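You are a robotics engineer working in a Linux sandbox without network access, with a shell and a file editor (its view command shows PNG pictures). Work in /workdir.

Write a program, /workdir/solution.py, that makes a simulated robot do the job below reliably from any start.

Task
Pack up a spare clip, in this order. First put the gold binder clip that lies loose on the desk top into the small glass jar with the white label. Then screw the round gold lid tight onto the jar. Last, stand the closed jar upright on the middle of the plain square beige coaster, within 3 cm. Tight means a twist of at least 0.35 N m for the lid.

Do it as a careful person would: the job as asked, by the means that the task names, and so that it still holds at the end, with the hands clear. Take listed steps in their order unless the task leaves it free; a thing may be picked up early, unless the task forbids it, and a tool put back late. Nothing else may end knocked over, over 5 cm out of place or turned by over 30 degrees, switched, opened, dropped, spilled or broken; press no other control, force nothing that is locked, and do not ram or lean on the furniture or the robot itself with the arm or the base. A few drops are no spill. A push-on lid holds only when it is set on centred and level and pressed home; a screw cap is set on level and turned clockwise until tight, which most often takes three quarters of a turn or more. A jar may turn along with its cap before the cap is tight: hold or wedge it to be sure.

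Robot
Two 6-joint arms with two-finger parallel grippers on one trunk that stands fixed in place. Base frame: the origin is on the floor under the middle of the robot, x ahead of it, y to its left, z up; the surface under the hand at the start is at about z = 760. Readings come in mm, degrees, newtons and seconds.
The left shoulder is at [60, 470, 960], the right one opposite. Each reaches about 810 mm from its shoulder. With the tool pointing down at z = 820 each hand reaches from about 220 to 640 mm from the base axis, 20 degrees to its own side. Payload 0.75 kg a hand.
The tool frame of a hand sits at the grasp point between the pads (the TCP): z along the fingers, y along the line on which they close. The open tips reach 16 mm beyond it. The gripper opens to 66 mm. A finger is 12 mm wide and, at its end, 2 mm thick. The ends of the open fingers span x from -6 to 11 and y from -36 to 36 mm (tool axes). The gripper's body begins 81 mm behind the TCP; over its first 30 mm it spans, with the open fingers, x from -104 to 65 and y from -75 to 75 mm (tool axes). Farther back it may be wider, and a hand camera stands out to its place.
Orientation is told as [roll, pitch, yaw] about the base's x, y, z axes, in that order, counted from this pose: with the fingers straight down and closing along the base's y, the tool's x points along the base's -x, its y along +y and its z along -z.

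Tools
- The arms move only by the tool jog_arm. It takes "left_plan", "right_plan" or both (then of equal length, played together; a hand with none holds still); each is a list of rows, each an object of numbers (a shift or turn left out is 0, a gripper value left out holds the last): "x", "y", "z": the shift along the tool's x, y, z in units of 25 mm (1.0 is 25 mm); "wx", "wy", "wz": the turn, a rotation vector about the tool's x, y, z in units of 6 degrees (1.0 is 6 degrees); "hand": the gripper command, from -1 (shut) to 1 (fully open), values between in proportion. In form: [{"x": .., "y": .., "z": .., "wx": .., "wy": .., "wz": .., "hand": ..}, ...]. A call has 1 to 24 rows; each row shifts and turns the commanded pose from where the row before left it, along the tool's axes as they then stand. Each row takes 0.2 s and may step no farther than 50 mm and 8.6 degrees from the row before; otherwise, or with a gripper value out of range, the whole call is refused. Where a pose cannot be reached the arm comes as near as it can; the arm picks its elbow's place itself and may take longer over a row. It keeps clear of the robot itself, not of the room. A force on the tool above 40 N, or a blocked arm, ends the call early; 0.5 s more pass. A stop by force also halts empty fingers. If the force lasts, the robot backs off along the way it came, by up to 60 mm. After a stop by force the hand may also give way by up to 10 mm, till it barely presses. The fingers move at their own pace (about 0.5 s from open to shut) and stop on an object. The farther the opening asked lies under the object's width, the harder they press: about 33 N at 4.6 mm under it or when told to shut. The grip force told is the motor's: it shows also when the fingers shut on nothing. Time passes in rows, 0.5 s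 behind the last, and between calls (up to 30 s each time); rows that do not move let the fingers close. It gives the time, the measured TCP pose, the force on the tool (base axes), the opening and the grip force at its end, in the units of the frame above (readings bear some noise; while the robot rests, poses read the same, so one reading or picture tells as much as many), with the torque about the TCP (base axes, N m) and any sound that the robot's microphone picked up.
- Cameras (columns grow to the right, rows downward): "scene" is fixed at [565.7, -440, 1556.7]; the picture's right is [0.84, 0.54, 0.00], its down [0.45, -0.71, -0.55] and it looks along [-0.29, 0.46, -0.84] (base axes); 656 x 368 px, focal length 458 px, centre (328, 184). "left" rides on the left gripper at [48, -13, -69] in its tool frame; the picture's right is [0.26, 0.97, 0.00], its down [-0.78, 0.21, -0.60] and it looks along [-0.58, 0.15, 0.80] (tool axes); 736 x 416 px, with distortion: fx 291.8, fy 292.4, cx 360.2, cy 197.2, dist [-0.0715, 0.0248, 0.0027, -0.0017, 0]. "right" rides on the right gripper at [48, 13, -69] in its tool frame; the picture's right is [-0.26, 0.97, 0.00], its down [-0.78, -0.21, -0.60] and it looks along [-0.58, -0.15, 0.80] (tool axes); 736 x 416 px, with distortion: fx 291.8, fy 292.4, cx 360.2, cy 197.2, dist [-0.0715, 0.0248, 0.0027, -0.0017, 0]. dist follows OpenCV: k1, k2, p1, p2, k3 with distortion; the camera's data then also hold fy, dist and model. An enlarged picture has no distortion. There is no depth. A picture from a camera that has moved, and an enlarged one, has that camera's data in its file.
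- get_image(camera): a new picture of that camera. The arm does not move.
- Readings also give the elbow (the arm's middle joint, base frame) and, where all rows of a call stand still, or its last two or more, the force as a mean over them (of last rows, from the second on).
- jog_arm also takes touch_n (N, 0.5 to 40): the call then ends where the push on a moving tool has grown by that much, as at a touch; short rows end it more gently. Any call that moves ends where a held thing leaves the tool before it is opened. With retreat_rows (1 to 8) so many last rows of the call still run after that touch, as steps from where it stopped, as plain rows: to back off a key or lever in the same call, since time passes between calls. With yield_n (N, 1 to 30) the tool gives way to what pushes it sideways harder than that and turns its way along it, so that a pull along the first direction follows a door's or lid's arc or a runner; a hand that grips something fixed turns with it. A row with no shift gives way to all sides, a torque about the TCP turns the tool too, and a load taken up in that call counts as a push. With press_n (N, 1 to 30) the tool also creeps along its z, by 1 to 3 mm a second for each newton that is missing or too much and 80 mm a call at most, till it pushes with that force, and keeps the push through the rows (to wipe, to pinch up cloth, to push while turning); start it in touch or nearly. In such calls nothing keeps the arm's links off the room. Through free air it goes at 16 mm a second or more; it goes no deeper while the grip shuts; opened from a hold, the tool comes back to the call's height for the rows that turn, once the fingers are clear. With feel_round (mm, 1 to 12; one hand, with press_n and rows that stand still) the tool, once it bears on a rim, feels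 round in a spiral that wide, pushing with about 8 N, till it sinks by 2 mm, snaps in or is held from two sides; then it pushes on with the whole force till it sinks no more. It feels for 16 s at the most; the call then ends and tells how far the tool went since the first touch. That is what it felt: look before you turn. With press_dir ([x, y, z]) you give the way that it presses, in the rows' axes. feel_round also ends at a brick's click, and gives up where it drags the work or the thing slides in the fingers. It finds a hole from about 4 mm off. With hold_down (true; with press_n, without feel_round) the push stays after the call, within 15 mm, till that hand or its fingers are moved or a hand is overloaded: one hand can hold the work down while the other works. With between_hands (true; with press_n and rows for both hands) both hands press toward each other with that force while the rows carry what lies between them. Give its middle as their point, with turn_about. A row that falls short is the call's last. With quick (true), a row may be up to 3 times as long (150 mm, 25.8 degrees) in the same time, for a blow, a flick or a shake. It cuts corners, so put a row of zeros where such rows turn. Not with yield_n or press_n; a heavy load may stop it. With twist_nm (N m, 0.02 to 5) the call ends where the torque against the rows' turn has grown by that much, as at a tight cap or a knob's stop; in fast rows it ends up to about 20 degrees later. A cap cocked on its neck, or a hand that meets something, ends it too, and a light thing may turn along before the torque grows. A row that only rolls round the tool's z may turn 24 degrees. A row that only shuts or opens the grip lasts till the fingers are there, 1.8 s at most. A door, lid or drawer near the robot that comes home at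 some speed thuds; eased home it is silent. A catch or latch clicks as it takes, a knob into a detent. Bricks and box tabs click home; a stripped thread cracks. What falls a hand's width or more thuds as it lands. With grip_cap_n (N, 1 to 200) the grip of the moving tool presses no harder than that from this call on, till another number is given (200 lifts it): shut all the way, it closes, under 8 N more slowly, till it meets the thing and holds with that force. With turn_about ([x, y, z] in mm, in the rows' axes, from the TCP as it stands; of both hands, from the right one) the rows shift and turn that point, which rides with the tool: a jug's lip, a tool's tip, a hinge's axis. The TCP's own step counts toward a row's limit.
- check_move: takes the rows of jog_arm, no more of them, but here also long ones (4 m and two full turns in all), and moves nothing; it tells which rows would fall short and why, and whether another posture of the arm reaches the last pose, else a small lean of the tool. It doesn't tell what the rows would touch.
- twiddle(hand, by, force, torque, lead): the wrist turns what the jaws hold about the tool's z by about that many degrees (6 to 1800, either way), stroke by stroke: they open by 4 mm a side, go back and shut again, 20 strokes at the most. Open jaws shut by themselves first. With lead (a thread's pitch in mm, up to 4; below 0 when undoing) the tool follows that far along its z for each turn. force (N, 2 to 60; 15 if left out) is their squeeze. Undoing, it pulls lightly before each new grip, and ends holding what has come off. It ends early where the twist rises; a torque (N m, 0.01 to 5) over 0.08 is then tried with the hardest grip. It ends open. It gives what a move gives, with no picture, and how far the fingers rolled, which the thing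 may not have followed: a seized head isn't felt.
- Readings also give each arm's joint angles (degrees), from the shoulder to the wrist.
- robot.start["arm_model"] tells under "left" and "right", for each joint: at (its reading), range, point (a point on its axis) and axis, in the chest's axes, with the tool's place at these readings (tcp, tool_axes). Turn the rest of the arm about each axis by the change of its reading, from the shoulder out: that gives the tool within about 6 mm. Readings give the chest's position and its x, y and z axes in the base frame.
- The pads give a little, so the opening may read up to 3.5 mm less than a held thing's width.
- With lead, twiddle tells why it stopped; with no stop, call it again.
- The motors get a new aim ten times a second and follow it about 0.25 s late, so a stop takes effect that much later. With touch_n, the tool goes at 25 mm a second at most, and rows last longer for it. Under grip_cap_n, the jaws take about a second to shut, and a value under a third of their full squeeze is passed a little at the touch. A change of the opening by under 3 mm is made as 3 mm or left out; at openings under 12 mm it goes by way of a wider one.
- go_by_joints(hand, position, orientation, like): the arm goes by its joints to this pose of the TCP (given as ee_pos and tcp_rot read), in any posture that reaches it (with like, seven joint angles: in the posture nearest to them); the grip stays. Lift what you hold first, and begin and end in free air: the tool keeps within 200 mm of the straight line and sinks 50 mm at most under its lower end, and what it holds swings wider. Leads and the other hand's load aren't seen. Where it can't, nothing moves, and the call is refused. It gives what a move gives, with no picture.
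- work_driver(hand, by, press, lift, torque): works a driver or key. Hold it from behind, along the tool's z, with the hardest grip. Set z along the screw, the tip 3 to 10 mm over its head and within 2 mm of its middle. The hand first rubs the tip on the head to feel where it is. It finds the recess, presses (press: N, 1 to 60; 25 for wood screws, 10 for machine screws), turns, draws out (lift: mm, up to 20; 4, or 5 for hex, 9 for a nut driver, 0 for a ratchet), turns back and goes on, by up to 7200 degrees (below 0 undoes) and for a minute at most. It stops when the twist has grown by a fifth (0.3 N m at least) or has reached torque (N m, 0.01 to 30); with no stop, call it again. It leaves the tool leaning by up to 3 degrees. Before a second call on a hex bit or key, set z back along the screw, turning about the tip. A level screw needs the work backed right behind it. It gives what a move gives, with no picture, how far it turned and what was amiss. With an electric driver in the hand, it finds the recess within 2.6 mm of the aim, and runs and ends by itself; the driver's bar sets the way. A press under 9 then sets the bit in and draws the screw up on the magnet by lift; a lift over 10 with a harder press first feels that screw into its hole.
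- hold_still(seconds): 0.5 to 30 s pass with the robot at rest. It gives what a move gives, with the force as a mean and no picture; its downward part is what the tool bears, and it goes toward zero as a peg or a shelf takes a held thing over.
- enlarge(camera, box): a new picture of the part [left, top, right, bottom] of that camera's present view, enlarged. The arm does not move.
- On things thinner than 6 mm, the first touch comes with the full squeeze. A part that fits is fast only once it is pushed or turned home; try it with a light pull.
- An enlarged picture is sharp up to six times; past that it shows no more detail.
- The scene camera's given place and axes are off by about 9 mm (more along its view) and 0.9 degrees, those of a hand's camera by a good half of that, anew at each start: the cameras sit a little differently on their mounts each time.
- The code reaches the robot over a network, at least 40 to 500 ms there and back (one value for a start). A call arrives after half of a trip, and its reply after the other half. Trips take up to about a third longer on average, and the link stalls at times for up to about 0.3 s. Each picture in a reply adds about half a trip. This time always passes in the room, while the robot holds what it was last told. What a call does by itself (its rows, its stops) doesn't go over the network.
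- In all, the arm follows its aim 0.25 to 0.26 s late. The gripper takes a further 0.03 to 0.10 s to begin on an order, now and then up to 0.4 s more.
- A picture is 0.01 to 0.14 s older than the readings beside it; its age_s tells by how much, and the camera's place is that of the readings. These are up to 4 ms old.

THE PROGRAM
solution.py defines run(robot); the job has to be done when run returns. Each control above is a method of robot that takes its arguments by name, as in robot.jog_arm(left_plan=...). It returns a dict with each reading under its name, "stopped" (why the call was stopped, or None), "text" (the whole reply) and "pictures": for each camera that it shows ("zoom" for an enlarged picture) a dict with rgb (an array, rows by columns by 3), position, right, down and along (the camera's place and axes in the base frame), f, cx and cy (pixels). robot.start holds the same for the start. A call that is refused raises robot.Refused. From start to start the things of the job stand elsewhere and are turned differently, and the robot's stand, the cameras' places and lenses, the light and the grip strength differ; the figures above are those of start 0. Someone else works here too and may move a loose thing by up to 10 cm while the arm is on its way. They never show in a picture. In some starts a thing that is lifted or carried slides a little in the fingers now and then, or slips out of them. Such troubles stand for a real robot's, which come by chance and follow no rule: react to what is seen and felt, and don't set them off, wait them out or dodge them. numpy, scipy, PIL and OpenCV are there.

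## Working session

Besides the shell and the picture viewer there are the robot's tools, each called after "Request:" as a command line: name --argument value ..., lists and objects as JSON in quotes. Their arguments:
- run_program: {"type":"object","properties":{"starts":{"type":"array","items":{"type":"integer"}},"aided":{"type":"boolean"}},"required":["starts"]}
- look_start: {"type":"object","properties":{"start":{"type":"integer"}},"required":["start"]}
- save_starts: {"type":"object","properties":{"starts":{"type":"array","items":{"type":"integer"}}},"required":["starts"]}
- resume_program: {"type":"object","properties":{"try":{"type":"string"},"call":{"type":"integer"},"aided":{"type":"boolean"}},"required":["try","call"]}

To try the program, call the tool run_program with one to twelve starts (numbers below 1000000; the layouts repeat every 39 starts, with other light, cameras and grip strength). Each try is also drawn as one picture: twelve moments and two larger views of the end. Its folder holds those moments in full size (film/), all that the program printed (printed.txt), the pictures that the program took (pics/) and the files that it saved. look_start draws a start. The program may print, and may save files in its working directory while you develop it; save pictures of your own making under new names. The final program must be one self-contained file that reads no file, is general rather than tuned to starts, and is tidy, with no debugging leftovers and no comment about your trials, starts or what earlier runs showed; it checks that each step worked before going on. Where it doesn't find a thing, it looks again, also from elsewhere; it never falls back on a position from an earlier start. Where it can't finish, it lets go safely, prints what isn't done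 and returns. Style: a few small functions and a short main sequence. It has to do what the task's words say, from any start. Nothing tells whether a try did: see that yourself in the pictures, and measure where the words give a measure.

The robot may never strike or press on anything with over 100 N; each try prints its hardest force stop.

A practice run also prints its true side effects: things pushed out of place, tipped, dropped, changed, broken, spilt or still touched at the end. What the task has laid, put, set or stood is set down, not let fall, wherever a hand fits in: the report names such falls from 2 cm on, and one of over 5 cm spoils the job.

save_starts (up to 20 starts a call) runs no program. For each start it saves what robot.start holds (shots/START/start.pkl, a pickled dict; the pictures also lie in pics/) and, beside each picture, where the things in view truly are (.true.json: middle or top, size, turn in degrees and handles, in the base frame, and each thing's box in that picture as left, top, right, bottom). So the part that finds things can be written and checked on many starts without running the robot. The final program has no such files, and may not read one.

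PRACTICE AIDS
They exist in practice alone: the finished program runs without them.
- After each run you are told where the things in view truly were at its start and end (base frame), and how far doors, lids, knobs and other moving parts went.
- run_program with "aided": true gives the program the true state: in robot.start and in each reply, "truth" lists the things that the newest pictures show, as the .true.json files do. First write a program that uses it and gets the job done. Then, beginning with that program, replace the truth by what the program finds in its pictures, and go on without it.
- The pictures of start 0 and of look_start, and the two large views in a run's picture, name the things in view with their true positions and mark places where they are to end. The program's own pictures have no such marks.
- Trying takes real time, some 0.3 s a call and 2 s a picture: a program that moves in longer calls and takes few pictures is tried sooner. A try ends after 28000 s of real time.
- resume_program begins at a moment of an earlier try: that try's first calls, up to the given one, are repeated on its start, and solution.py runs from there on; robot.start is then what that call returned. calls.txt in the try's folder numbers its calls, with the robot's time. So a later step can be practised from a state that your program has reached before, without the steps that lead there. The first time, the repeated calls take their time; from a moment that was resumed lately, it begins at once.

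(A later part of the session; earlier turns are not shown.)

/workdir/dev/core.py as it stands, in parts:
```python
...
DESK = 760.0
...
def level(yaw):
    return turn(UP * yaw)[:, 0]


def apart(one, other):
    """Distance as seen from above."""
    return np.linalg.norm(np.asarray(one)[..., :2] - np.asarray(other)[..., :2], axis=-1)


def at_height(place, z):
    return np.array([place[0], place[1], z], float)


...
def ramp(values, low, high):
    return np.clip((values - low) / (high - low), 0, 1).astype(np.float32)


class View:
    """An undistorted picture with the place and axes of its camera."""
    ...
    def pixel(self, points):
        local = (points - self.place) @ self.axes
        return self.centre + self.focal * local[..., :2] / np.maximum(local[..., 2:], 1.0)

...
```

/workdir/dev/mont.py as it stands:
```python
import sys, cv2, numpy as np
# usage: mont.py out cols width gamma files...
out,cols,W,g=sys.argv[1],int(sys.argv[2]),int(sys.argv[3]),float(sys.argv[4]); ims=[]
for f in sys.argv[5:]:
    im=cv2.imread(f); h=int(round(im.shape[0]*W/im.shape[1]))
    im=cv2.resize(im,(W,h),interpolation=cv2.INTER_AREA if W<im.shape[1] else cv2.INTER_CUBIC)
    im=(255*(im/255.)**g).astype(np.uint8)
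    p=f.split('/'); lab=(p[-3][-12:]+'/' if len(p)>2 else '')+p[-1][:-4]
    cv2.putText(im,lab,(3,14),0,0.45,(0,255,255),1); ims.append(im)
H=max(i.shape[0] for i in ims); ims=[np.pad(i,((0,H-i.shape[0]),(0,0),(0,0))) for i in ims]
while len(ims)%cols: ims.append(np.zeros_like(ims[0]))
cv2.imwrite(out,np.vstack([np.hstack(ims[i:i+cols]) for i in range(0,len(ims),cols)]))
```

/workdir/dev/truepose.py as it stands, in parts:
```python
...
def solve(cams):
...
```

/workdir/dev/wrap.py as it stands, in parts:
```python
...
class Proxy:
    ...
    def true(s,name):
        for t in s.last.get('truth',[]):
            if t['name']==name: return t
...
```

Request:
run_program --starts '[1,2,3]'

```text
start 1: the program ran to its end; ended at 114 s after 127 calls; force stops 0; side effects: none; picture: runs/012_start1/film.png
truly, at the start (base frame, mm): binder clip middle [318.0, -32.0, 768.0], turned -133.0 degrees; bead jar top [472.0, 3.0, 764.0], turned -45.0 degrees; clip jar middle [472.0, 3.0, 804.0], turned -45.0 degrees; chipboard blank middle [442.0, -133.0, 762.0], turned 161.0 degrees; lid middle [470.0, 90.0, 767.0], turned -90.0 degrees; rubber stamp middle [540.0, 210.0, 792.0], turned -90.0 degrees; ink pad lid middle [540.0, 310.0, 776.0], turned -90.0 degrees; ink pad middle [540.0, 310.0, 768.0], turned -90.0 degrees; chipboard divider middle [615.0, 66.0, 761.0], turned -88.0 degrees; ink pad lid middle [540.0, 420.0, 776.0], turned -90.0 degrees; ink pad middle [540.0, 420.0, 768.0], turned -90.0 degrees; chipboard divider middle [615.0, -44.0, 761.0], turned -90.0 degrees; day planner pad middle [665.0, 250.0, 764.0], turned -90.0 degrees
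truly, at the end (base frame, mm): binder clip middle [318.0, -32.0, 768.0], turned -133.0 degrees; bead jar top [472.0, 3.0, 764.0], turned -45.0 degrees; clip jar middle [472.0, 3.0, 804.0], turned -45.0 degrees; chipboard blank middle [442.0, -133.0, 762.0], turned 161.0 degrees; lid middle [470.0, 90.0, 767.0], turned -90.0 degrees; chipboard divider middle [615.0, -44.0, 761.0], turned -90.0 degrees; chipboard divider middle [615.0, 66.0, 761.0], turned -88.0 degrees; rubber stamp middle [540.0, 210.0, 792.0], turned -90.0 degrees; chipboard divider middle [615.0, -154.0, 761.0], turned -92.0 degrees; ink pad lid middle [540.0, 420.0, 776.0], turned -90.0 degrees; ink pad lid middle [540.0, 310.0, 776.0], turned -90.0 degrees; ink pad middle [540.0, 420.0, 768.0], turned -90.0 degrees; ink pad middle [540.0, 310.0, 768.0], turned -90.0 degrees; washi tape roll middle [550.0, -270.0, 767.0], turned -90.0 degrees; paint brush middle [280.0, 650.0, 764.0], turned -90.0 degrees; ink blending tool middle [540.0, 510.0, 795.0], turned -90.0 degrees

start 2: the program ran to its end; ended at 119 s after 127 calls; force stops 0; side effects: none; picture: runs/012_start2/film.png
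truly, at the start (base frame, mm): binder clip middle [346.0, 44.0, 768.0], turned 170.0 degrees; bead jar top [427.0, -1.0, 764.0], turned 174.0 degrees; clip jar middle [427.0, -1.0, 804.0], turned 174.0 degrees; chipboard blank middle [348.0, -182.0, 762.0], turned -67.0 degrees; lid middle [470.0, 140.0, 767.0], turned -90.0 degrees; washi tape roll middle [550.0, -220.0, 767.0], turned -90.0 degrees; rubber stamp middle [540.0, 260.0, 792.0], turned -90.0 degrees; chipboard divider middle [615.0, -104.0, 761.0], turned -92.0 degrees; chipboard divider middle [615.0, 6.0, 761.0], turned -90.0 degrees; chipboard divider middle [615.0, 116.0, 761.0], turned -88.0 degrees; ink pad lid middle [540.0, 360.0, 776.0], turned -90.0 degrees; ink pad middle [540.0, 360.0, 768.0], turned -90.0 degrees
truly, at the end (base frame, mm): binder clip middle [346.0, 44.0, 768.0], turned 170.0 degrees; bead jar top [349.0, -55.0, 764.0], turned -176.0 degrees; clip jar middle [349.0, -55.0, 804.0], turned -176.0 degrees; chipboard blank middle [348.0, -182.0, 762.0], turned -67.0 degrees; lid middle [470.0, 140.0, 767.0], turned -90.0 degrees; ink pad lid middle [540.0, 360.0, 776.0], turned -90.0 degrees; chipboard divider middle [615.0, 6.0, 761.0], turned -90.0 degrees; ink pad middle [540.0, 360.0, 768.0], turned -90.0 degrees; rubber stamp middle [540.0, 260.0, 792.0], turned -90.0 degrees; ink pad lid middle [540.0, 470.0, 776.0], turned -90.0 degrees; chipboard divider middle [615.0, -104.0, 761.0], turned -92.0 degrees; washi tape roll middle [550.0, -220.0, 767.0], turned -90.0 degrees; chipboard divider middle [615.0, 116.0, 761.0], turned -88.0 degrees; ink pad middle [540.0, 470.0, 768.0], turned -90.0 degrees; ink blending tool middle [540.0, 560.0, 795.0], turned -90.0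 degrees; paint brush middle [280.0, 700.0, 764.0], turned -90.0 degrees

start 3: the program ran to its end; ended at 111 s after 127 calls; force stops 0; side effects: none; picture: runs/012_start3/film.png
truly, at the start (base frame, mm): binder clip middle [324.0, 72.0, 768.0], turned 153.0 degrees; bead jar top [482.0, 35.0, 764.0], turned 165.0 degrees; clip jar middle [482.0, 35.0, 804.0], turned 165.0 degrees; chipboard blank middle [343.0, -120.0, 762.0], turned -22.0 degrees; lid middle [470.0, 140.0, 767.0], turned -90.0 degrees; washi tape roll middle [550.0, -220.0, 767.0], turned -90.0 degrees; rubber stamp middle [540.0, 260.0, 792.0], turned -90.0 degrees; chipboard divider middle [615.0, -104.0, 761.0], turned -92.0 degrees; chipboard divider middle [615.0, 6.0, 761.0], turned -90.0 degrees; chipboard divider middle [615.0, 116.0, 761.0], turned -88.0 degrees; ink pad lid middle [540.0, 360.0, 776.0], turned -90.0 degrees; ink pad middle [540.0, 360.0, 768.0], turned -90.0 degrees
truly, at the end (base frame, mm): binder clip middle [324.0, 72.0, 768.0], turned 153.0 degrees; bead jar top [482.0, 35.0, 764.0], turned 165.0 degrees; clip jar middle [482.0, 35.0, 804.0], turned 165.0 degrees; chipboard blank middle [343.0, -120.0, 762.0], turned -22.0 degrees; lid middle [470.0, 140.0, 767.0], turned -90.0 degrees; chipboard divider middle [615.0, 6.0, 761.0], turned -90.0 degrees; chipboard divider middle [615.0, 116.0, 761.0], turned -88.0 degrees; chipboard divider middle [615.0, -104.0, 761.0], turned -92.0 degrees; ink pad lid middle [540.0, 360.0, 776.0], turned -90.0 degrees; ink pad middle [540.0, 360.0, 768.0], turned -90.0 degrees; washi tape roll middle [550.0, -220.0, 767.0], turned -90.0 degrees; rubber stamp middle [540.0, 260.0, 792.0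], turned -90.0 degrees; ink pad lid middle [540.0, 470.0, 776.0], turned -90.0 degrees; ink blending tool middle [540.0, 560.0, 795.0], turned -90.0 degrees; paint brush middle [280.0, 700.0, 764.0], turned -90.0 degrees; sponge middle [495.0, 645.0, 776.0]
```

```bash
cd /workdir; cat > dev/fric.py <<'EOF'
import pickle,numpy as np
np.set_printoptions(suppress=True,linewidth=200,precision=2)
idx=[0,1,3,4,5,6]
for st in (1,2,3):
    log,model=pickle.load(open(f'runs/012_start{st}/log.pkl','rb'))
    for tag in ('Lfar','Lnear','Rside'):
        DE=[];DT=[];TA=[];DQ=[]
        for t,a,s,w,b in log:
            if t!=tag: continue
            tau=lambda a:a['J'].T@np.r_[a['F']/1000,a['T']]
            dq=(b['q']-a['q'])[idx]; dc=np.degrees(np.linalg.solve((a['J']+b['J'])/2,np.r_[s,np.radians(w)]))
            DE.append(dc-dq);DT.append(tau(b)-tau(a));TA.append(tau(b));DQ.append(dq)
        DE,DT,TA,DQ=map(np.array,(DE,DT,TA,DQ))
        k=(DE*DT).sum(0)/(DT*DT).sum(0); res=(DE-k*DT).std(0)
        pos=np.array([np.median(TA[DQ[:,j]>.25,j]) for j in range(6)]);neg=np.array([np.median(TA[DQ[:,j]<-.25,j]) for j in range(6)])
        sd=np.array([np.std(TA[DQ[:,j]>.25,j]) for j in range(6)])
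        print(st,tag,'deg/Nm',k,'res',res,'\n    tau+',pos,'tau-',neg,'sd',sd)
EOF
python dev/fric.py 2>&1 | grep -v -i warn
```

```text
1 Lfar deg/Nm [-0.24  0.12 -0.09  0.02  0.07 -2.42] res [0.13 0.57 0.32 0.19 0.35 0.23] 
    tau+ [-0.07  3.2  -6.29 -0.07  5.03 -0.04] tau- [ 0.03 -1.53  7.16  0.02 -2.43  0.03] sd [0.23 2.84 1.81 0.05 2.41 0.02]
1 Lnear deg/Nm [-0.27 -0.07 -0.12  0.    0.02 -2.43] res [0.17 0.65 0.24 0.21 0.42 0.34] 
    tau+ [-0.29  1.42 -3.95  0.14  1.16  0.  ] tau- [ 0.43 -0.05  5.46 -0.04 -0.98  0.01] sd [0.2  1.47 0.79 0.13 1.88 0.03]
1 Rside deg/Nm [-0.23 -0.28 -0.18  1.17  0.13  2.71] res [0.15 0.29 0.26 0.48 0.45 0.41] 
    tau+ [-0.54 -2.35 -1.66  0.04  0.64  0.06] tau- [ 0.59  4.13  2.69  0.02  0.08 -0.04] sd [0.3  0.44 0.84 0.14 0.54 0.03]
2 Lfar deg/Nm [-0.18  0.11 -0.11 -0.35  0.05 -1.87] res [0.15 0.61 0.43 0.21 0.41 0.24] 
    tau+ [-0.34  3.34 -5.19 -0.12  5.42 -0.02] tau- [ 0.08 -1.52  7.32  0.01 -3.14  0.03] sd [0.31 0.82 1.73 0.08 1.62 0.04]
2 Lnear deg/Nm [-0.43  0.04 -0.11 -0.38  0.03 -0.15] res [0.19 0.7  0.24 0.22 0.37 0.32] 
    tau+ [-0.22  1.33 -4.29  0.06  2.77  0.01] tau- [ 0.35 -0.05  5.37  0.03 -1.03 -0.02] sd [0.19 0.2  0.9  0.14 2.19 0.05]
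2 Rside deg/Nm [-0.11 -0.32 -0.18  1.15  0.14  1.59] res [0.19 0.41 0.2  0.62 0.36 0.55] 
    tau+ [-0.63 -2.99 -2.34  0.02  0.82  0.03] tau- [ 0.77  3.98  4.26 -0.05  0.49 -0.04] sd [0.44 0.93 0.73 0.13 0.84 0.05]
3 Lfar deg/Nm [-0.15  0.22 -0.07 -0.32  0.04 -3.03] res [0.19 0.8  0.59 0.14 0.42 0.17] 
    tau+ [-0.42  3.07 -6.16 -0.07  3.96 -0.05] tau- [ 0.13 -1.87  4.51  0.1  -5.12  0.05] sd [0.25 0.86 2.17 0.03 2.83 0.02]
3 Lnear deg/Nm [-0.46 -0.03 -0.11  0.17  0.02 -0.85] res [0.17 0.73 0.23 0.18 0.35 0.29] 
    tau+ [-0.35  0.86 -3.88  0.02  0.18  0.02] tau- [ 0.16  0.24  3.67 -0.11 -1.28 -0.01] sd [0.19 1.08 1.06 0.18 1.91 0.03]
3 Rside deg/Nm [-0.2  -0.32 -0.17  1.32  0.21  2.08] res [0.15 0.29 0.17 0.58 0.3  0.6 ] 
    tau+ [-0.38 -2.47 -1.65  0.07  0.79  0.04] tau- [ 0.57  4.56  1.87 -0.03  0.02 -0.03] sd [0.32 0.52 1.05 0.11 0.47 0.04]
```

```bash
cd /workdir; cat > dev/fric2.py <<'EOF'
import pickle,numpy as np
np.set_printoptions(suppress=True,linewidth=200,precision=2)
idx=[0,1,3,4,5,6]
for st in (1,2,3):
    log,model=pickle.load(open(f'runs/012_start{st}/log.pkl','rb'))
    for tag in ('Lfar','Lnear','Rside'):
        E=[];DQ=[];DC=[];F=[];e=np.zeros(6)
        for t,a,s,w,b in log:
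            if t!=tag: continue
            dq=(b['q']-a['q'])[idx]; dc=np.degrees(np.linalg.solve((a['J']+b['J'])/2,np.r_[s,np.radians(w)]))
            e=e+dc-dq;E.append(e);DQ.append(dq);DC.append(dc);F.append(np.r_[b['F'],b['T']])
        E,DQ,DC,F=map(np.array,(E,DQ,DC,F))
        pos=np.array([np.median(E[DQ[:,j]>.25,j]) for j in range(6)]);neg=np.array([np.median(E[DQ[:,j]<-.25,j]) for j in range(6)])
        sd=np.array([np.std(E[DQ[:,j]>.25,j]) for j in range(6)])
        print(st,tag,'D',pos-neg,'sd',sd)
        if st==1 and tag=='Lfar':
            for i in range(40): print(DC[i],DQ[i],E[i],F[i,:3])
EOF
python dev/fric2.py 2>&1 | grep -v -i warn
```

```text
1 Lfar D [0.26 2.44 1.36 0.27 0.75 0.31] sd [0.04 0.52 0.41 0.08 0.31 0.15]
[-0.08 -0.13  0.17 -0.   -0.04 -0.08] [ 0.   0.2 -0.4  0.   0.   0. ] [-0.08 -0.33  0.57 -0.   -0.04 -0.08] [-10.6  14.5  -2.3]
[ 0.05 -0.55  0.79 -0.07 -0.11  0.33] [ 0.   0.1  0.4  0.  -0.1  0.3] [-0.03 -0.98  0.96 -0.07 -0.05 -0.05] [ 10.3 -13.4   4.9]
[-0.58  0.61 -1.84 -0.01  1.23 -0.58] [-0.4 -0.2 -0.6  0.   0.6 -0.1] [-0.21 -0.17 -0.28 -0.08  0.58 -0.53] [-15.5  20.7  -5.8]
[ 0.31  1.05 -1.14 -0.03  1.72 -2.4 ] [ 0.1  0.8 -1.5  0.   2.  -2.4] [-0.    0.08  0.09 -0.11  0.3  -0.53] [-16.4  23.3  -6.1]
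[ 0.17 -0.28  0.59  0.01 -0.31  0.17] [ 0.1  0.1 -0.1  0.   0.1 -0.1] [ 0.07 -0.3   0.77 -0.1  -0.11 -0.26] [-9.5 13.9 -2.1]
[ 0.52 -0.29 -0.64 -0.42  1.04 -0.29] [ 0.5  0.  -0.2 -0.1  0.9 -0.2] [ 0.09 -0.6   0.34 -0.42  0.04 -0.35] [-14.6  20.9  -6.9]
[-0.17  0.19  1.53 -0.01 -1.72 -0.16] [ 0.1  0.2  0.6 -0.3 -1.1  0. ] [-0.18 -0.6   1.27 -0.13 -0.59 -0.51] [ 5.7 -8.9  6.1]
[-0.17  1.58 -2.74  0.37  2.17  0.11] [-0.1  1.1 -1.7  0.2  1.2 -0.2] [-0.26 -0.13  0.23  0.05  0.38 -0.19] [-18.2  23.5  -5.8]
[-0.02  0.31 -0.67 -0.    0.35 -0.02] [-0.1  0.4 -0.9  0.   0.6 -0.1] [-0.18 -0.22  0.46  0.04  0.14 -0.12] [-18.5  24.7  -5.6]
[-0.32 -0.31  0.58 -0.16 -0.99 -0.21] [-0.4  0.1 -0.1  0.1 -0.3  0. ] [-0.1  -0.63  1.14 -0.22 -0.55 -0.33] [-4.1  5.   2. ]
[ 0.19 -1.22  1.07  0.01  0.15  0.19] [0.  0.1 0.4 0.1 0.  0. ] [ 0.09 -1.95  1.81 -0.31 -0.4  -0.14] [ 14.4 -17.5   4.5]
[ 0.85  2.89 -7.29  0.6   5.13  0.51] [ 0.9  1.  -5.6  0.2  4.3  0.2] [ 0.05 -0.06  0.12  0.09  0.43  0.17] [-16.9  24.6  -5.3]
[ 0.13 -0.27  0.59  0.01 -0.32  0.13] [ 0.1  0.4 -0.6  0.   0.5  0.1] [ 0.08 -0.73  1.31  0.1  -0.38  0.2 ] [  8.6 -11.1   5.8]
[-0.21  1.66 -2.67  0.18  1.14  0.04] [ 0.   1.2 -2.   0.3  0.8  0.3] [-0.13 -0.27  0.64 -0.02 -0.04 -0.06] [-19.2  26.4  -7. ]
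[-0.71  0.93 -1.59 -0.04  0.66 -0.7 ] [-0.7  1.2 -1.9  0.   0.9 -0.4] [-0.14 -0.54  0.95 -0.06 -0.28 -0.36] [-20.8  26.8  -6.9]
[ 0.37 -0.78  5.26 -0.64 -4.61  1.2 ] [ 0.   0.7  4.6 -0.3 -4.3  0.6] [ 0.23 -2.02  1.61 -0.4  -0.59  0.24] [ 16.3 -21.8   3.3]
[-0.03 -0.22  0.19 -0.    0.04 -0.03] [ 0.1 -0.1  0.2  0.  -0.2  0.3] [ 0.1  -2.15  1.6  -0.4  -0.35 -0.09] [ 5.6 -7.9 -1.2]
[ 0.27 -0.96  1.41  0.42 -0.28  0.27] [ 0.3 -0.2  1.3  0.  -0.2  0.3] [ 0.07 -2.91  1.71  0.02 -0.43 -0.13] [ 21.  -29.2   3.2]
[ 0.33  1.54 -3.59  0.03  2.05  0.34] [ 0.4 -0.3 -2.2  0.   1.3  0.4] [ 0.   -1.07  0.32  0.05  0.32 -0.19] [-12.9  18.2  -6.2]
[-3.18 -3.82  8.69 -0.58 -6.42 -2.57] [-2.9 -1.6  6.4 -0.3 -4.7 -2.4] [-0.28 -3.29  2.61 -0.23 -1.4  -0.36] [ 21.3 -25.6   1.8]
[ 0.1  -0.03  0.12  0.01 -0.09  0.1 ] [ 0.  -0.2  0.5  0.  -0.3  0. ] [-0.18 -3.11  2.23 -0.22 -1.19 -0.26] [ 21.4 -26.3   1.2]
[ 0.11  0.13 -0.08  0.27 -0.42 -0.48] [ 0.   0.   0.2  0.2 -1.  -0.3] [-0.07 -2.98  1.95 -0.15 -0.61 -0.44] [ 21.2 -25.8   0.3]
[-0.05 -3.93  7.31 -0.   -3.38 -0.05] [ 0.  -4.   7.2  0.  -3.3  0. ] [-0.11 -2.91  2.05 -0.15 -0.69 -0.49] [ 18.1 -23.    0.8]
[-0.64 -2.13  3.08  1.32 -1.31 -1.47] [-0.5 -2.1  3.   1.1 -1.2 -1.4] [-0.25 -2.94  2.14  0.06 -0.8  -0.56] [ 18.2 -22.8   1.4]
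[ 0.15  0.02  0.03  0.01 -0.06  0.15] [ 0.   0.   0.2  0.  -0.2  0. ] [-0.1  -2.92  1.97  0.07 -0.66 -0.41] [ 18.5 -23.3   0.4]
[ 0.6  -1.32  1.83 -0.13 -0.81  0.73] [ 0.4 -1.3  1.9  0.  -0.8  0.3] [ 0.1  -2.94  1.9  -0.06 -0.68  0.01] [ 17.3 -21.2   0.7]
[-0.84 -0.81 -1.62 -0.05  2.45 -0.78] [-0.6 -1.  -0.5  0.   1.7 -0.4] [-0.14 -2.75  0.78 -0.11  0.07 -0.37] [-1.3  2.5 -9.2]
[-0.62 -0.19  0.27  1.66 -0.79 -1.49] [-0.5  0.  -0.2  1.5  0.1 -1.5] [-0.26 -2.94  1.25  0.05 -0.81 -0.36] [ 2.  -2.5 -5.7]
[ 0.05 -0.35  0.35  0.   -0.01  0.05] [-0.1 -0.4  0.   0.1 -0.3 -0.2] [-0.1  -2.89  1.61 -0.05 -0.53 -0.11] [ 10.8 -14.   -2.1]
[ 0.26  0.72 -0.84 -0.61 -0.36  0.42] [ 0.  -0.1  0.  -0.2 -0.5  0.4] [ 0.15 -2.07  0.76 -0.47 -0.39 -0.09] [-4.6  5.4 -5.6]
[ 0.38  2.67 -3.23  0.    0.54  0.4 ] [ 0.4  1.  -3.5 -0.1  0.5  0.4] [ 0.13 -0.4   1.04 -0.36 -0.35 -0.09] [-17.4  21.   -4.9]
[ 0.07  0.13  2.62 -2.12 -1.88  0.67] [ 0.2  0.3  1.6 -2.2 -1.4  0.9] [ 0.   -0.58  2.06 -0.29 -0.82 -0.32] [ 4.  -5.2  6.4]
[ 0.06 -0.05  0.34  0.   -0.29  0.06] [ 0.   0.   0.2 -0.1 -0.2  0. ] [ 0.06 -0.63  2.2  -0.19 -0.91 -0.26] [ 4.6 -4.8  7.2]
[ 0.37 -0.45  1.13 -0.42 -1.1   0.22] [ 0.4  0.1  1.2 -0.5 -1.   0.1] [ 0.03 -1.18  2.12 -0.1  -1.01 -0.15] [ 6.7 -7.6  5.4]
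[ 0.32  0.23 -0.5   0.    0.27  0.32] [ 0.2  0.   0.   0.1 -0.1  0.1] [ 0.15 -0.95  1.63 -0.2  -0.64  0.07] [-8.  10.8 -0.3]
[ 0.34  1.22 -0.74  1.21 -1.14 -1.02] [ 0.5  0.9 -0.2  0.8 -0.9 -0.3] [-0.01 -0.64  1.09  0.21 -0.88 -0.64] [-14.9  18.8  -2.8]
[ 0.04 -0.2   0.27  0.   -0.08  0.04] [ 0.   0.  -0.1  0.1 -0.4 -0.2] [ 0.03 -0.83  1.46  0.11 -0.55 -0.4 ] [-2.3  2.4  2.7]
[ 0.3   0.3  -0.97 -0.23  0.05  0.39] [ 0.3  0.1 -0.6 -0.1  0.   0.3] [ 0.03 -0.64  1.08 -0.02 -0.5  -0.31] [-14.7  18.5  -2.2]
[ 0.01  0.06  2.38  0.01 -2.45 -0.01] [ 0.   0.1  1.5  0.  -2.1  0. ] [ 0.05 -0.68  1.97 -0.02 -0.85 -0.32] [ 5.  -5.8  6.2]
[ 0.16  1.14 -2.98 -0.78  1.57  1.  ] [ 0.1  1.  -2.  -0.6  1.   0.6] [ 0.11 -0.53  0.98 -0.2  -0.28  0.07] [-16.3  22.1  -2.9]
1 Lnear D [0.39 2.23 1.11 0.23 0.6  0.45] sd [0.13 0.15 0.19 0.14 0.2  0.28]
1 Rside D [0.33 2.16 0.87 0.47 0.58 0.35] sd [0.09 0.15 0.26 0.41 0.31 0.37]
2 Lfar D [0.3  2.65 1.21 0.39 0.46 0.35] sd [0.07 0.14 0.27 0.14 0.35 0.15]
2 Lnear D [0.5  2.24 1.08 0.46 0.04 0.6 ] sd [0.1  0.15 0.29 0.12 0.33 0.19]
2 Rside D [0.33 2.31 1.22 0.51 0.38 0.51] sd [0.12 0.1  0.28 0.51 0.21 0.57]
3 Lfar D [0.32 2.77 0.75 0.42 0.28 0.31] sd [0.1  0.3  0.67 0.11 0.56 0.12]
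3 Lnear D [0.37 2.2  1.09 0.27 0.45 0.51] sd [0.12 0.1  0.28 0.11 0.22 0.22]
3 Rside D [0.39 2.33 0.83 0.84 0.82 0.69] sd [0.16 0.12 0.25 0.51 0.15 0.49]
```

```bash
cd /workdir
P=runs/009_start23/pics; python dev/mont.py view/a.png 3 600 0.8 $P/008_zoom.png $P/010_zoom.png $P/020_zoom.png $P/026_zoom.png $P/028_zoom.png $P/037_zoom.png $P/042_zoom.png $P/046_zoom.png $P/056_zoom.png; cat dev/survey.py | head -60; cat dev/lib.py | head -40
```

```text
import pickle, json, numpy as np, cv2
ims=[]
for s in range(40):
    d=pickle.load(open(f'shots/{s}/start.pkl','rb'))
    d.update(d['pictures']); th={}
    for c in ['scene','left','right']:
        for t in json.load(open(f'shots/{s}/pics/000_{c}.true.json'))['things']:
            th.setdefault(t['name'],t)
    print(s, *[f"{n[:6]}:{th[n]['centre']} {th[n]['size'] if n in('clip jar','lid','binder clip') else ''} y{th[n]['yaw']:.0f}" if n in th else f'{n}:-' for n in ['binder clip','clip jar','lid','chipboard blank']])
    print('    cam',d['scene']['position'],d['scene']['along'],d['scene']['f'], d['scene']['rgb'].shape, 'L',d['left_ee_pos'],'R',d['right_ee_pos'],d['chest position'], d['left']['f'], d['right']['f'])
    im=d['scene']['rgb'].copy(); cv2.putText(im,str(s),(5,25),0,0.8,(255,255,0),2); ims.append(im)
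for k in range(0,40,9):
    g=ims[k:k+9]
    while len(g)<9: g.append(np.zeros_like(g[0]))
    cv2.imwrite(f'view/scenes{k}.png',np.vstack([np.hstack(g[i:i+3]) for i in (0,3,6)])[...,::-1])
import numpy as np, pickle, os
from scipy.spatial.transform import Rotation as Rot
R0=np.diag([-1.,1,-1])
def rot_of(rpy): return Rot.from_euler('xyz',rpy,degrees=True).as_matrix()@R0
def rpy_of(R): return Rot.from_matrix(R@R0).as_euler('xyz',degrees=True)
def pose(r,h): return np.array(r[h+'_ee_pos'],float), rot_of(r[h+'_tcp_rot'])
def rows_between(p0,Ra,p1,Rb,step=30,turn=7,hand=None):
    rv=Rot.from_matrix(Ra.T@Rb).as_rotvec()
    n=int(max(1,np.ceil(np.linalg.norm(p1-p0)/step),np.ceil(np.degrees(np.linalg.norm(rv))/turn)))
    rows=[];R=Ra
    for i in range(n):
        d=R.T@(p1-p0)/n/25; w=np.degrees(rv)/n/6
        row=dict(x=d[0],y=d[1],z=d[2],wx=w[0],wy=w[1],wz=w[2]); row={k:float(v) for k,v in row.items()}
        if hand is not None: row['hand']=hand
        rows.append(row); R=R@Rot.from_rotvec(rv/n).as_matrix()
    return rows
def project(cam,P):
    d=np.asarray(P,float)-cam['position']; z=d@cam['along']
    return np.stack([cam['cx']+cam['f']*(d@cam['right'])/z, cam['cy']+cam.get('fy',cam['f'])*(d@cam['down'])/z],-1)
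def truth(r,name):
    T=r['truth']
    if isinstance(T,dict):
        T=[t for v in T.values() for t in (v['things'] if isinstance(v,dict) else v)]
    for t in T:
        if t['name']==name: return t
def side(az,dip):
    return Rot.from_euler('z',az,degrees=True).as_matrix()@Rot.from_euler('y',-(90-dip),degrees=True).as_matrix()@R0
class Arm:
    def __init__(s,robot,h,LOG):
        s.robot=robot; s.h=h; s.r=robot.start; s.cp,s.cR=pose(s.r,h); s.LOG=LOG
    def go(s,p1,R1,**k):
        p1=np.array(p1,float); h=s.h
        rows=rows_between(s.cp,s.cR,p1,R1,**k)
        for i in range(0,len(rows),22):
            r=s.robot.jog_arm(**{h+'_plan':rows[i:i+22]+[{},{}]})
        s.cp,s.cR=p1,R1; s.r=r
    def grip(s,v):
        s.r=s.robot.jog_arm(**{s.h+'_plan':[{'hand':v},{},{}]})
    def snap(s,tag):
        q=s.robot.get_image(camera=s.h); s.cam=q['pictures'][s.h]; s.LOG.append((tag,s.h,{k:v for k,v in s.r.items() if k!='pictures'},s.cam))
```

View /workdir/view/a.png

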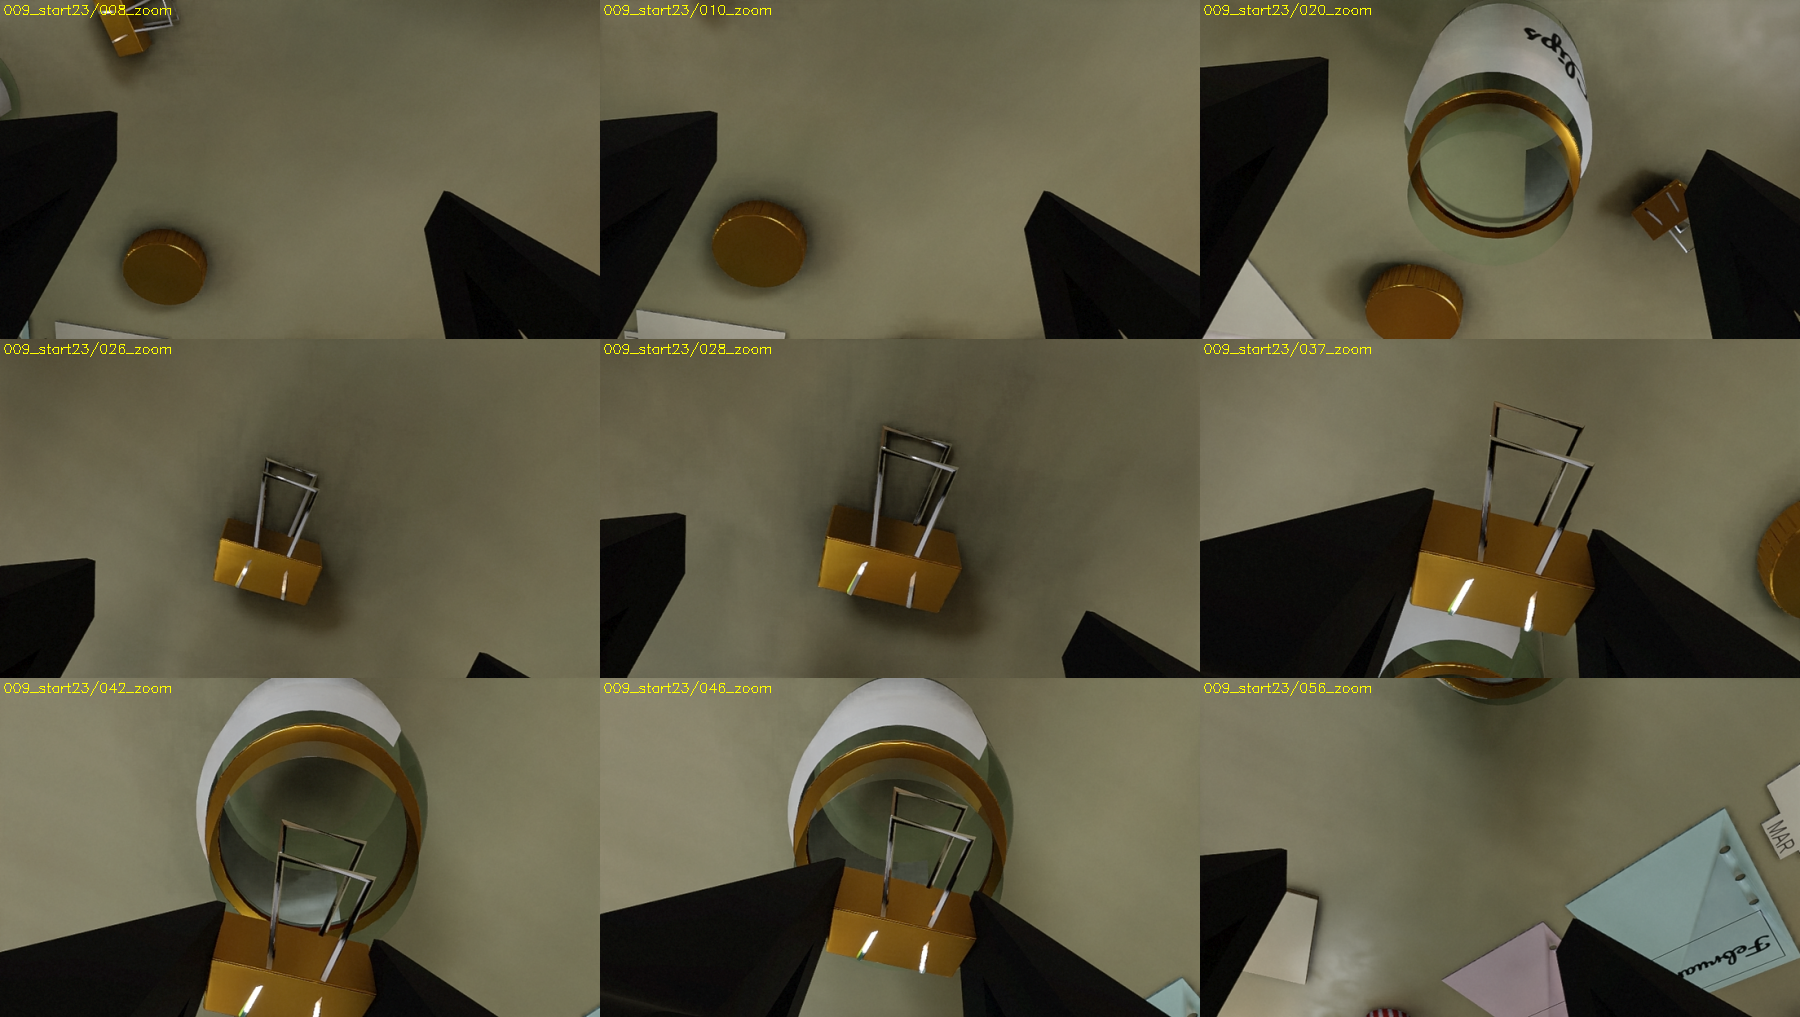

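```bash
cd /workdir; cat > dev/col.py <<'EOF'
import sys; sys.path.insert(0,'/workdir/dev')
import pickle, json
from core import *
np.set_printoptions(suppress=True,linewidth=200,precision=2)
out={}
for s in range(40):
    d=pickle.load(open(f'shots/{s}/start.pkl','rb'))
    for c in ['scene','left','right']:
        rgb=d['pictures'][c]['rgb'].astype(float); light=rgb.mean(2); lit=light>0.5*np.percentile(light,80); usual=np.median(light[lit])
        w=np.log((rgb[...,0]+.05*usual)/(rgb[...,2]+.05*usual)); 
        for t in json.load(open(f'shots/{s}/pics/000_{c}.true.json'))['things']:
            if 'box' not in t: continue
            l,tp,r,b=map(int,t['box']); 
            if r-l<5 or b-tp<5 or l<0 or tp<0: continue
            W=w[tp:b,l:r].ravel(); P=rgb[tp:b,l:r].reshape(-1,3)
            if not len(W): continue
            m=W>=np.percentile(W,75); p=np.median(P[m],0)
            out.setdefault((t['name'],c=='scene'),[]).append([np.median(W[m])-np.median(w[lit]),(p[1]-p[2])/max(p[0]-p[2],1),p.mean()/usual])
for k,v in sorted(out.items()):
    v=np.array(v)
    if len(v)>8 and np.percentile(v[:,0],80)>.3: print(k,len(v),'warm',np.percentile(v[:,0],[3,20,50,80,97]),'hue',np.percentile(v[:,1],[3,50,97]),'light',np.percentile(v[:,2],[3,50,97]))
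EOF
python dev/col.py; python dev/mont.py view/a.png 3 600 0.8 shots/{5,11,17}/pics/000_left.png shots/{5,11,17}/pics/000_right.png shots/{5,11,17}/pics/000_scene.png
```

```text
('binder clip', False) 44 warm [0.82 1.2  1.42 1.58 1.71] hue [0.48 0.57 0.78] light [0.27 0.45 1.38]
('binder clip', True) 40 warm [0.46 1.24 1.58 1.81 1.83] hue [0.43 0.56 0.66] light [0.18 0.38 0.85]
('clip jar', False) 58 warm [0.04 0.11 0.24 0.39 0.57] hue [0.57 0.76 0.98] light [0.36 0.51 0.77]
('clip jar', True) 40 warm [0.14 0.25 0.33 0.47 0.64] hue [0.66 0.77 0.94] light [0.35 0.49 0.68]
('ink pad', True) 15 warm [0.18 0.47 0.72 1.16 1.3 ] hue [0.39 0.52 0.73] light [0.16 0.23 0.46]
('ink pad lid', True) 21 warm [0.04 0.21 0.32 0.67 0.87] hue [0.45 0.67 0.88] light [0.1  0.19 0.56]
('lid', False) 72 warm [1.77 1.87 2.   2.11 2.25] hue [0.45 0.49 0.56] light [0.27 0.35 0.49]
('lid', True) 40 warm [1.32 1.82 2.   2.15 2.25] hue [0.45 0.58 0.65] light [0.3  0.49 0.76]
('rubber stamp', False) 55 warm [0.78 1.04 1.11 1.19 1.24] hue [0.44 0.49 0.59] light [0.24 0.42 0.51]
('rubber stamp', True) 27 warm [1.13 1.21 1.27 1.43 1.53] hue [0.42 0.48 0.56] light [0.16 0.21 0.37]
('washi tape roll', False) 45 warm [0.76 0.99 1.26 1.46 1.55] hue [0.06 0.1  0.15] light [0.38 0.49 0.59]
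('washi tape roll', True) 32 warm [0.81 1.18 1.48 1.76 1.85] hue [0.08 0.11 0.22] light [0.36 0.44 0.5 ]
```

View /workdir/view/a.png

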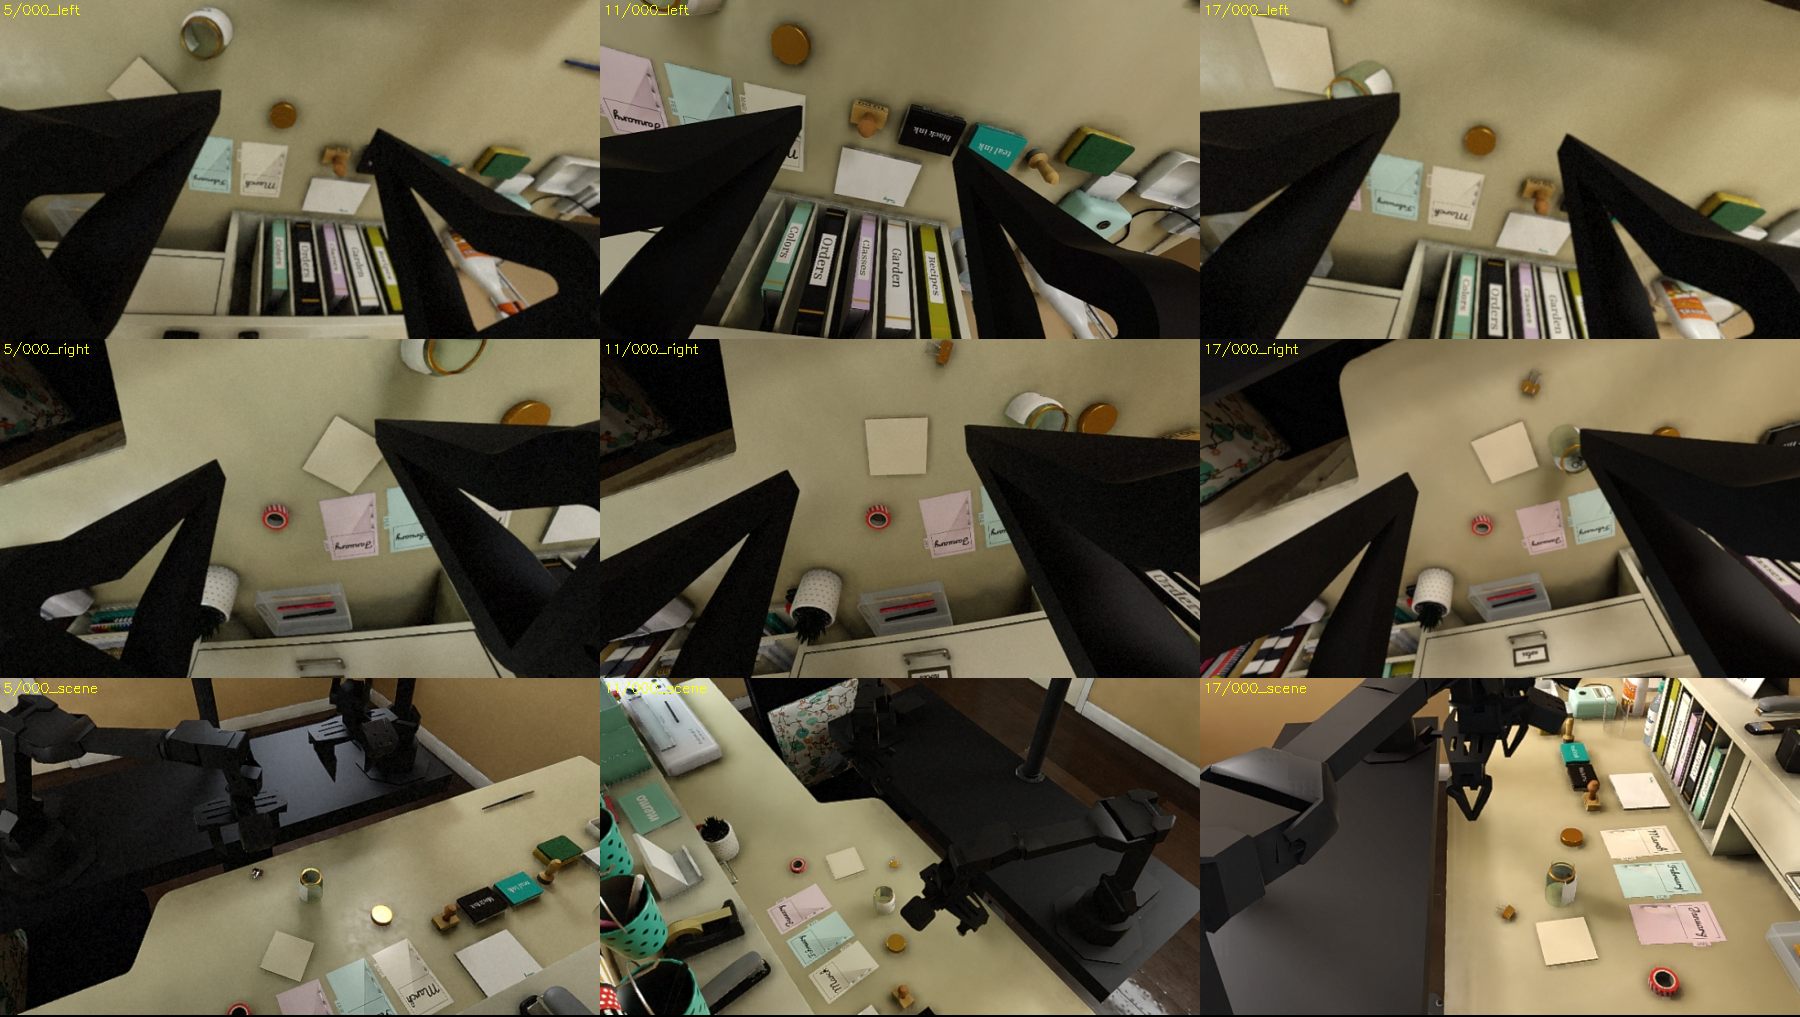

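```bash
cd /workdir; cat > dev/scan1.py <<'EOF'
import sys; sys.path.insert(0,'/workdir/dev')
import pickle, json
from core import *
np.set_printoptions(suppress=True,linewidth=200,precision=2)
def undist(p):
    K=np.array([[p['f'],0,p['cx']-.5],[0,p.get('fy',p['f']),p['cy']-.5],[0,0,1]])
    K2=K.copy();K2[1,1]=p['f']
    q=dict(p); q['rgb']=cv2.undistort(p['rgb'],K,np.array(p['dist']),None,K2); return q
def gold_map(view,low,full):
    rgb = cv2.GaussianBlur(view.rgb.astype(np.float32), (0, 0), 0.6)
    red,green,blue=np.moveaxis(rgb,2,0); light=rgb.mean(2)
    lit = light > 0.5 * np.percentile(light, 80); usual = np.median(light[lit])
    warmth = np.log((red + 0.05 * usual) / (blue + 0.05 * usual))
    return ramp(warmth - np.median(warmth[lit]), low, full)*ramp((green-blue)/np.maximum(red-blue,1),.2,.33)*ramp(red/usual,.12,.2)
def plan(view,image,middle,radius,yaw=0):
    steps=np.arange(-radius,radius+1.)
    x,y=np.meshgrid(steps,steps,indexing='ij')
    places=middle+x[...,None]*level(yaw)+y[...,None]*level(yaw+90)
    return cv2.remap(image,view.pixel(places).astype(np.float32),None,cv2.INTER_LINEAR,borderMode=cv2.BORDER_REPLICATE),places
def band(a,b):
    r=np.hypot(*np.mgrid[-40:41,-40:41]); k=((r>=a)&(r<=b)).astype(np.float32); return k/k.sum()
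KINDS={'clip jar':(73.5,.15,.7,band(20,24)-.7*band(26,29)-.7*band(14,17)),'lid':(11,.9,1.7,band(0,19)-2*band(34,40)),'binder clip':(8,.3,1.,band(0,7)-2.5*band(19,25))}
def best(score,places):
    score=np.where((places[...,0]>215)&(places[...,0]<650),score,-9); i=np.unravel_index(np.argmax(score),score.shape); return score[i],places[i],score
def scan(view,kind,mid,radius):
    if kind=='chipboard blank':
        light=np.log(cv2.GaussianBlur(view.rgb.astype(np.float32).mean(2),(0,0),.7)+5); out=[]
        for yaw in range(0,90,4):
            im,places=plan(view,light,at_height(mid,DESK+4),radius,yaw); sides=[]
            for ax in(0,1):
                rise=ndimage.uniform_filter1d(np.clip((np.roll(im,-2,ax)-np.roll(im,2,ax))/.08,-1,1),75,1-ax)
                sides+=[np.roll(ndimage.maximum_filter1d(s*rise,9,ax),s*45,ax) for s in(1,-1)]
            out.append(best(np.min(sides,0),places)+(places,))
        return out
    z,lo,fu,k=KINDS[kind]
    im,places=plan(view,gold_map(view,lo,fu),at_height(mid,DESK+z),radius)
    return [best(cv2.filter2D(im,-1,k),places)+(places,)]
if __name__=='__main__':
  res={}
  for s in range(40):
    d=pickle.load(open(f'shots/{s}/start.pkl','rb')); th={}
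    for c in ['scene','left','right']:
        for t in json.load(open(f'shots/{s}/pics/000_{c}.true.json'))['things']: th.setdefault(t['name'],t)
    for c,y in (('left',100),('right',-100)):
        v=View(undist(d['pictures'][c]))
        for kind in list(KINDS)+['chipboard blank']:
            if kind not in th: continue
            o=scan(v,kind,np.array([440,y,0.]),260); tr=th[kind]['centre']
            near=max(np.where(apart(p,tr)<70,sc,-9).max() for _,_,sc,p in o); far=max((np.where(apart(p,tr)>=70,sc,-9).max(),tuple(b.round())) for _,b,sc,p in o)
            res.setdefault(kind,[]).append((s,c,near,far[0],far[1]))
  for k,v in res.items():
    print(k,'true',np.sort([x[2] for x in v])[::-1][::2]); print('  false',[(x[0],x[1][0],round(float(x[3]),2),tuple(map(int,x[4][:2]))) for x in sorted(v,key=lambda x:-x[3])[:10]])
EOF
time python dev/scan1.py
```

```text
clip jar true [0.85 0.81 0.79 0.79 0.78 0.77 0.77 0.75 0.74 0.72 0.7  0.67 0.62 0.6  0.55 0.51 0.51 0.48 0.46 0.45 0.38 0.36 0.35 0.3  0.29 0.24 0.16 0.16 0.13 0.13 0.1  0.04 0.03 0.03 0.02 0.02 0.01 0.01 0.01
 0.  ]
  false [(19, 'r', 0.26, (336, 43)), (27, 'r', 0.26, (466, -89)), (14, 'r', 0.23, (537, -175)), (9, 'r', 0.22, (499, -244)), (29, 'r', 0.22, (373, 134)), (6, 'r', 0.22, (429, -25)), (25, 'r', 0.21, (463, -35)), (2, 'r', 0.2, (429, 104)), (36, 'r', 0.2, (511, -310)), (1, 'r', 0.2, (490, -11))]
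lid true [1.   1.   1.   1.   1.   1.   1.   1.   0.99 0.99 0.98 0.98 0.98 0.98 0.98 0.97 0.97 0.97 0.95 0.95 0.95 0.93 0.92 0.91 0.89 0.79 0.76 0.66 0.61 0.52 0.3  0.08 0.07 0.03 0.01 0.   0.   0.   0.
 0.  ]
  false [(11, 'l', 0.37, (474, 187)), (11, 'r', 0.29, (317, -15)), (8, 'l', 0.28, (542, 223)), (39, 'r', 0.27, (461, 111)), (0, 'l', 0.27, (489, 163)), (20, 'l', 0.26, (454, 136)), (30, 'l', 0.26, (463, 93)), (37, 'l', 0.25, (529, 186)), (21, 'l', 0.25, (468, 153)), (10, 'r', 0.24, (533, 160))]
binder clip true [1.   0.99 0.99 0.98 0.97 0.97 0.96 0.96 0.96 0.95 0.94 0.92 0.91 0.9  0.89 0.89 0.88 0.86 0.81 0.72 0.68 0.64 0.59 0.58 0.5  0.43 0.3  0.05 0.   0.   0.   0.   0.   0.   0.   0.   0.   0.   0.
 0.  ]
  false [(2, 'r', 0.72, (441, 160)), (28, 'l', 0.7, (401, -15)), (17, 'r', 0.69, (302, -67)), (3, 'l', 0.69, (323, 62)), (11, 'l', 0.66, (458, 41)), (20, 'r', 0.65, (515, -77)), (13, 'r', 0.64, (470, -93)), (25, 'l', 0.6, (381, -75)), (14, 'l', 0.58, (571, -1)), (10, 'r', 0.57, (384, 54))]
chipboard blank true [1.   1.   1.   1.   1.   1.   1.   1.   1.   1.   1.   1.   1.   1.   1.   1.   1.   1.   1.   1.   0.94 0.9  0.73 0.66 0.56 0.56 0.52 0.48 0.43 0.39 0.37 0.33 0.32 0.26 0.21 0.16 0.13 0.13 0.12
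 0.1 ]
  false [(5, 'l', 1.0, (617, 323)), (7, 'l', 1.0, (617, 348)), (8, 'r', 1.0, (642, 43)), (25, 'r', 1.0, (646, -39)), (37, 'l', 1.0, (646, 162)), (37, 'r', 1.0, (648, -43)), (10, 'l', 1.0, (643, 203)), (29, 'l', 1.0, (641, 325)), (7, 'r', 0.99, (581, -30)), (11, 'r', 0.99, (594, -47))]
real	2m1.296s
user	1m59.096s
sys	0m4.997s
```

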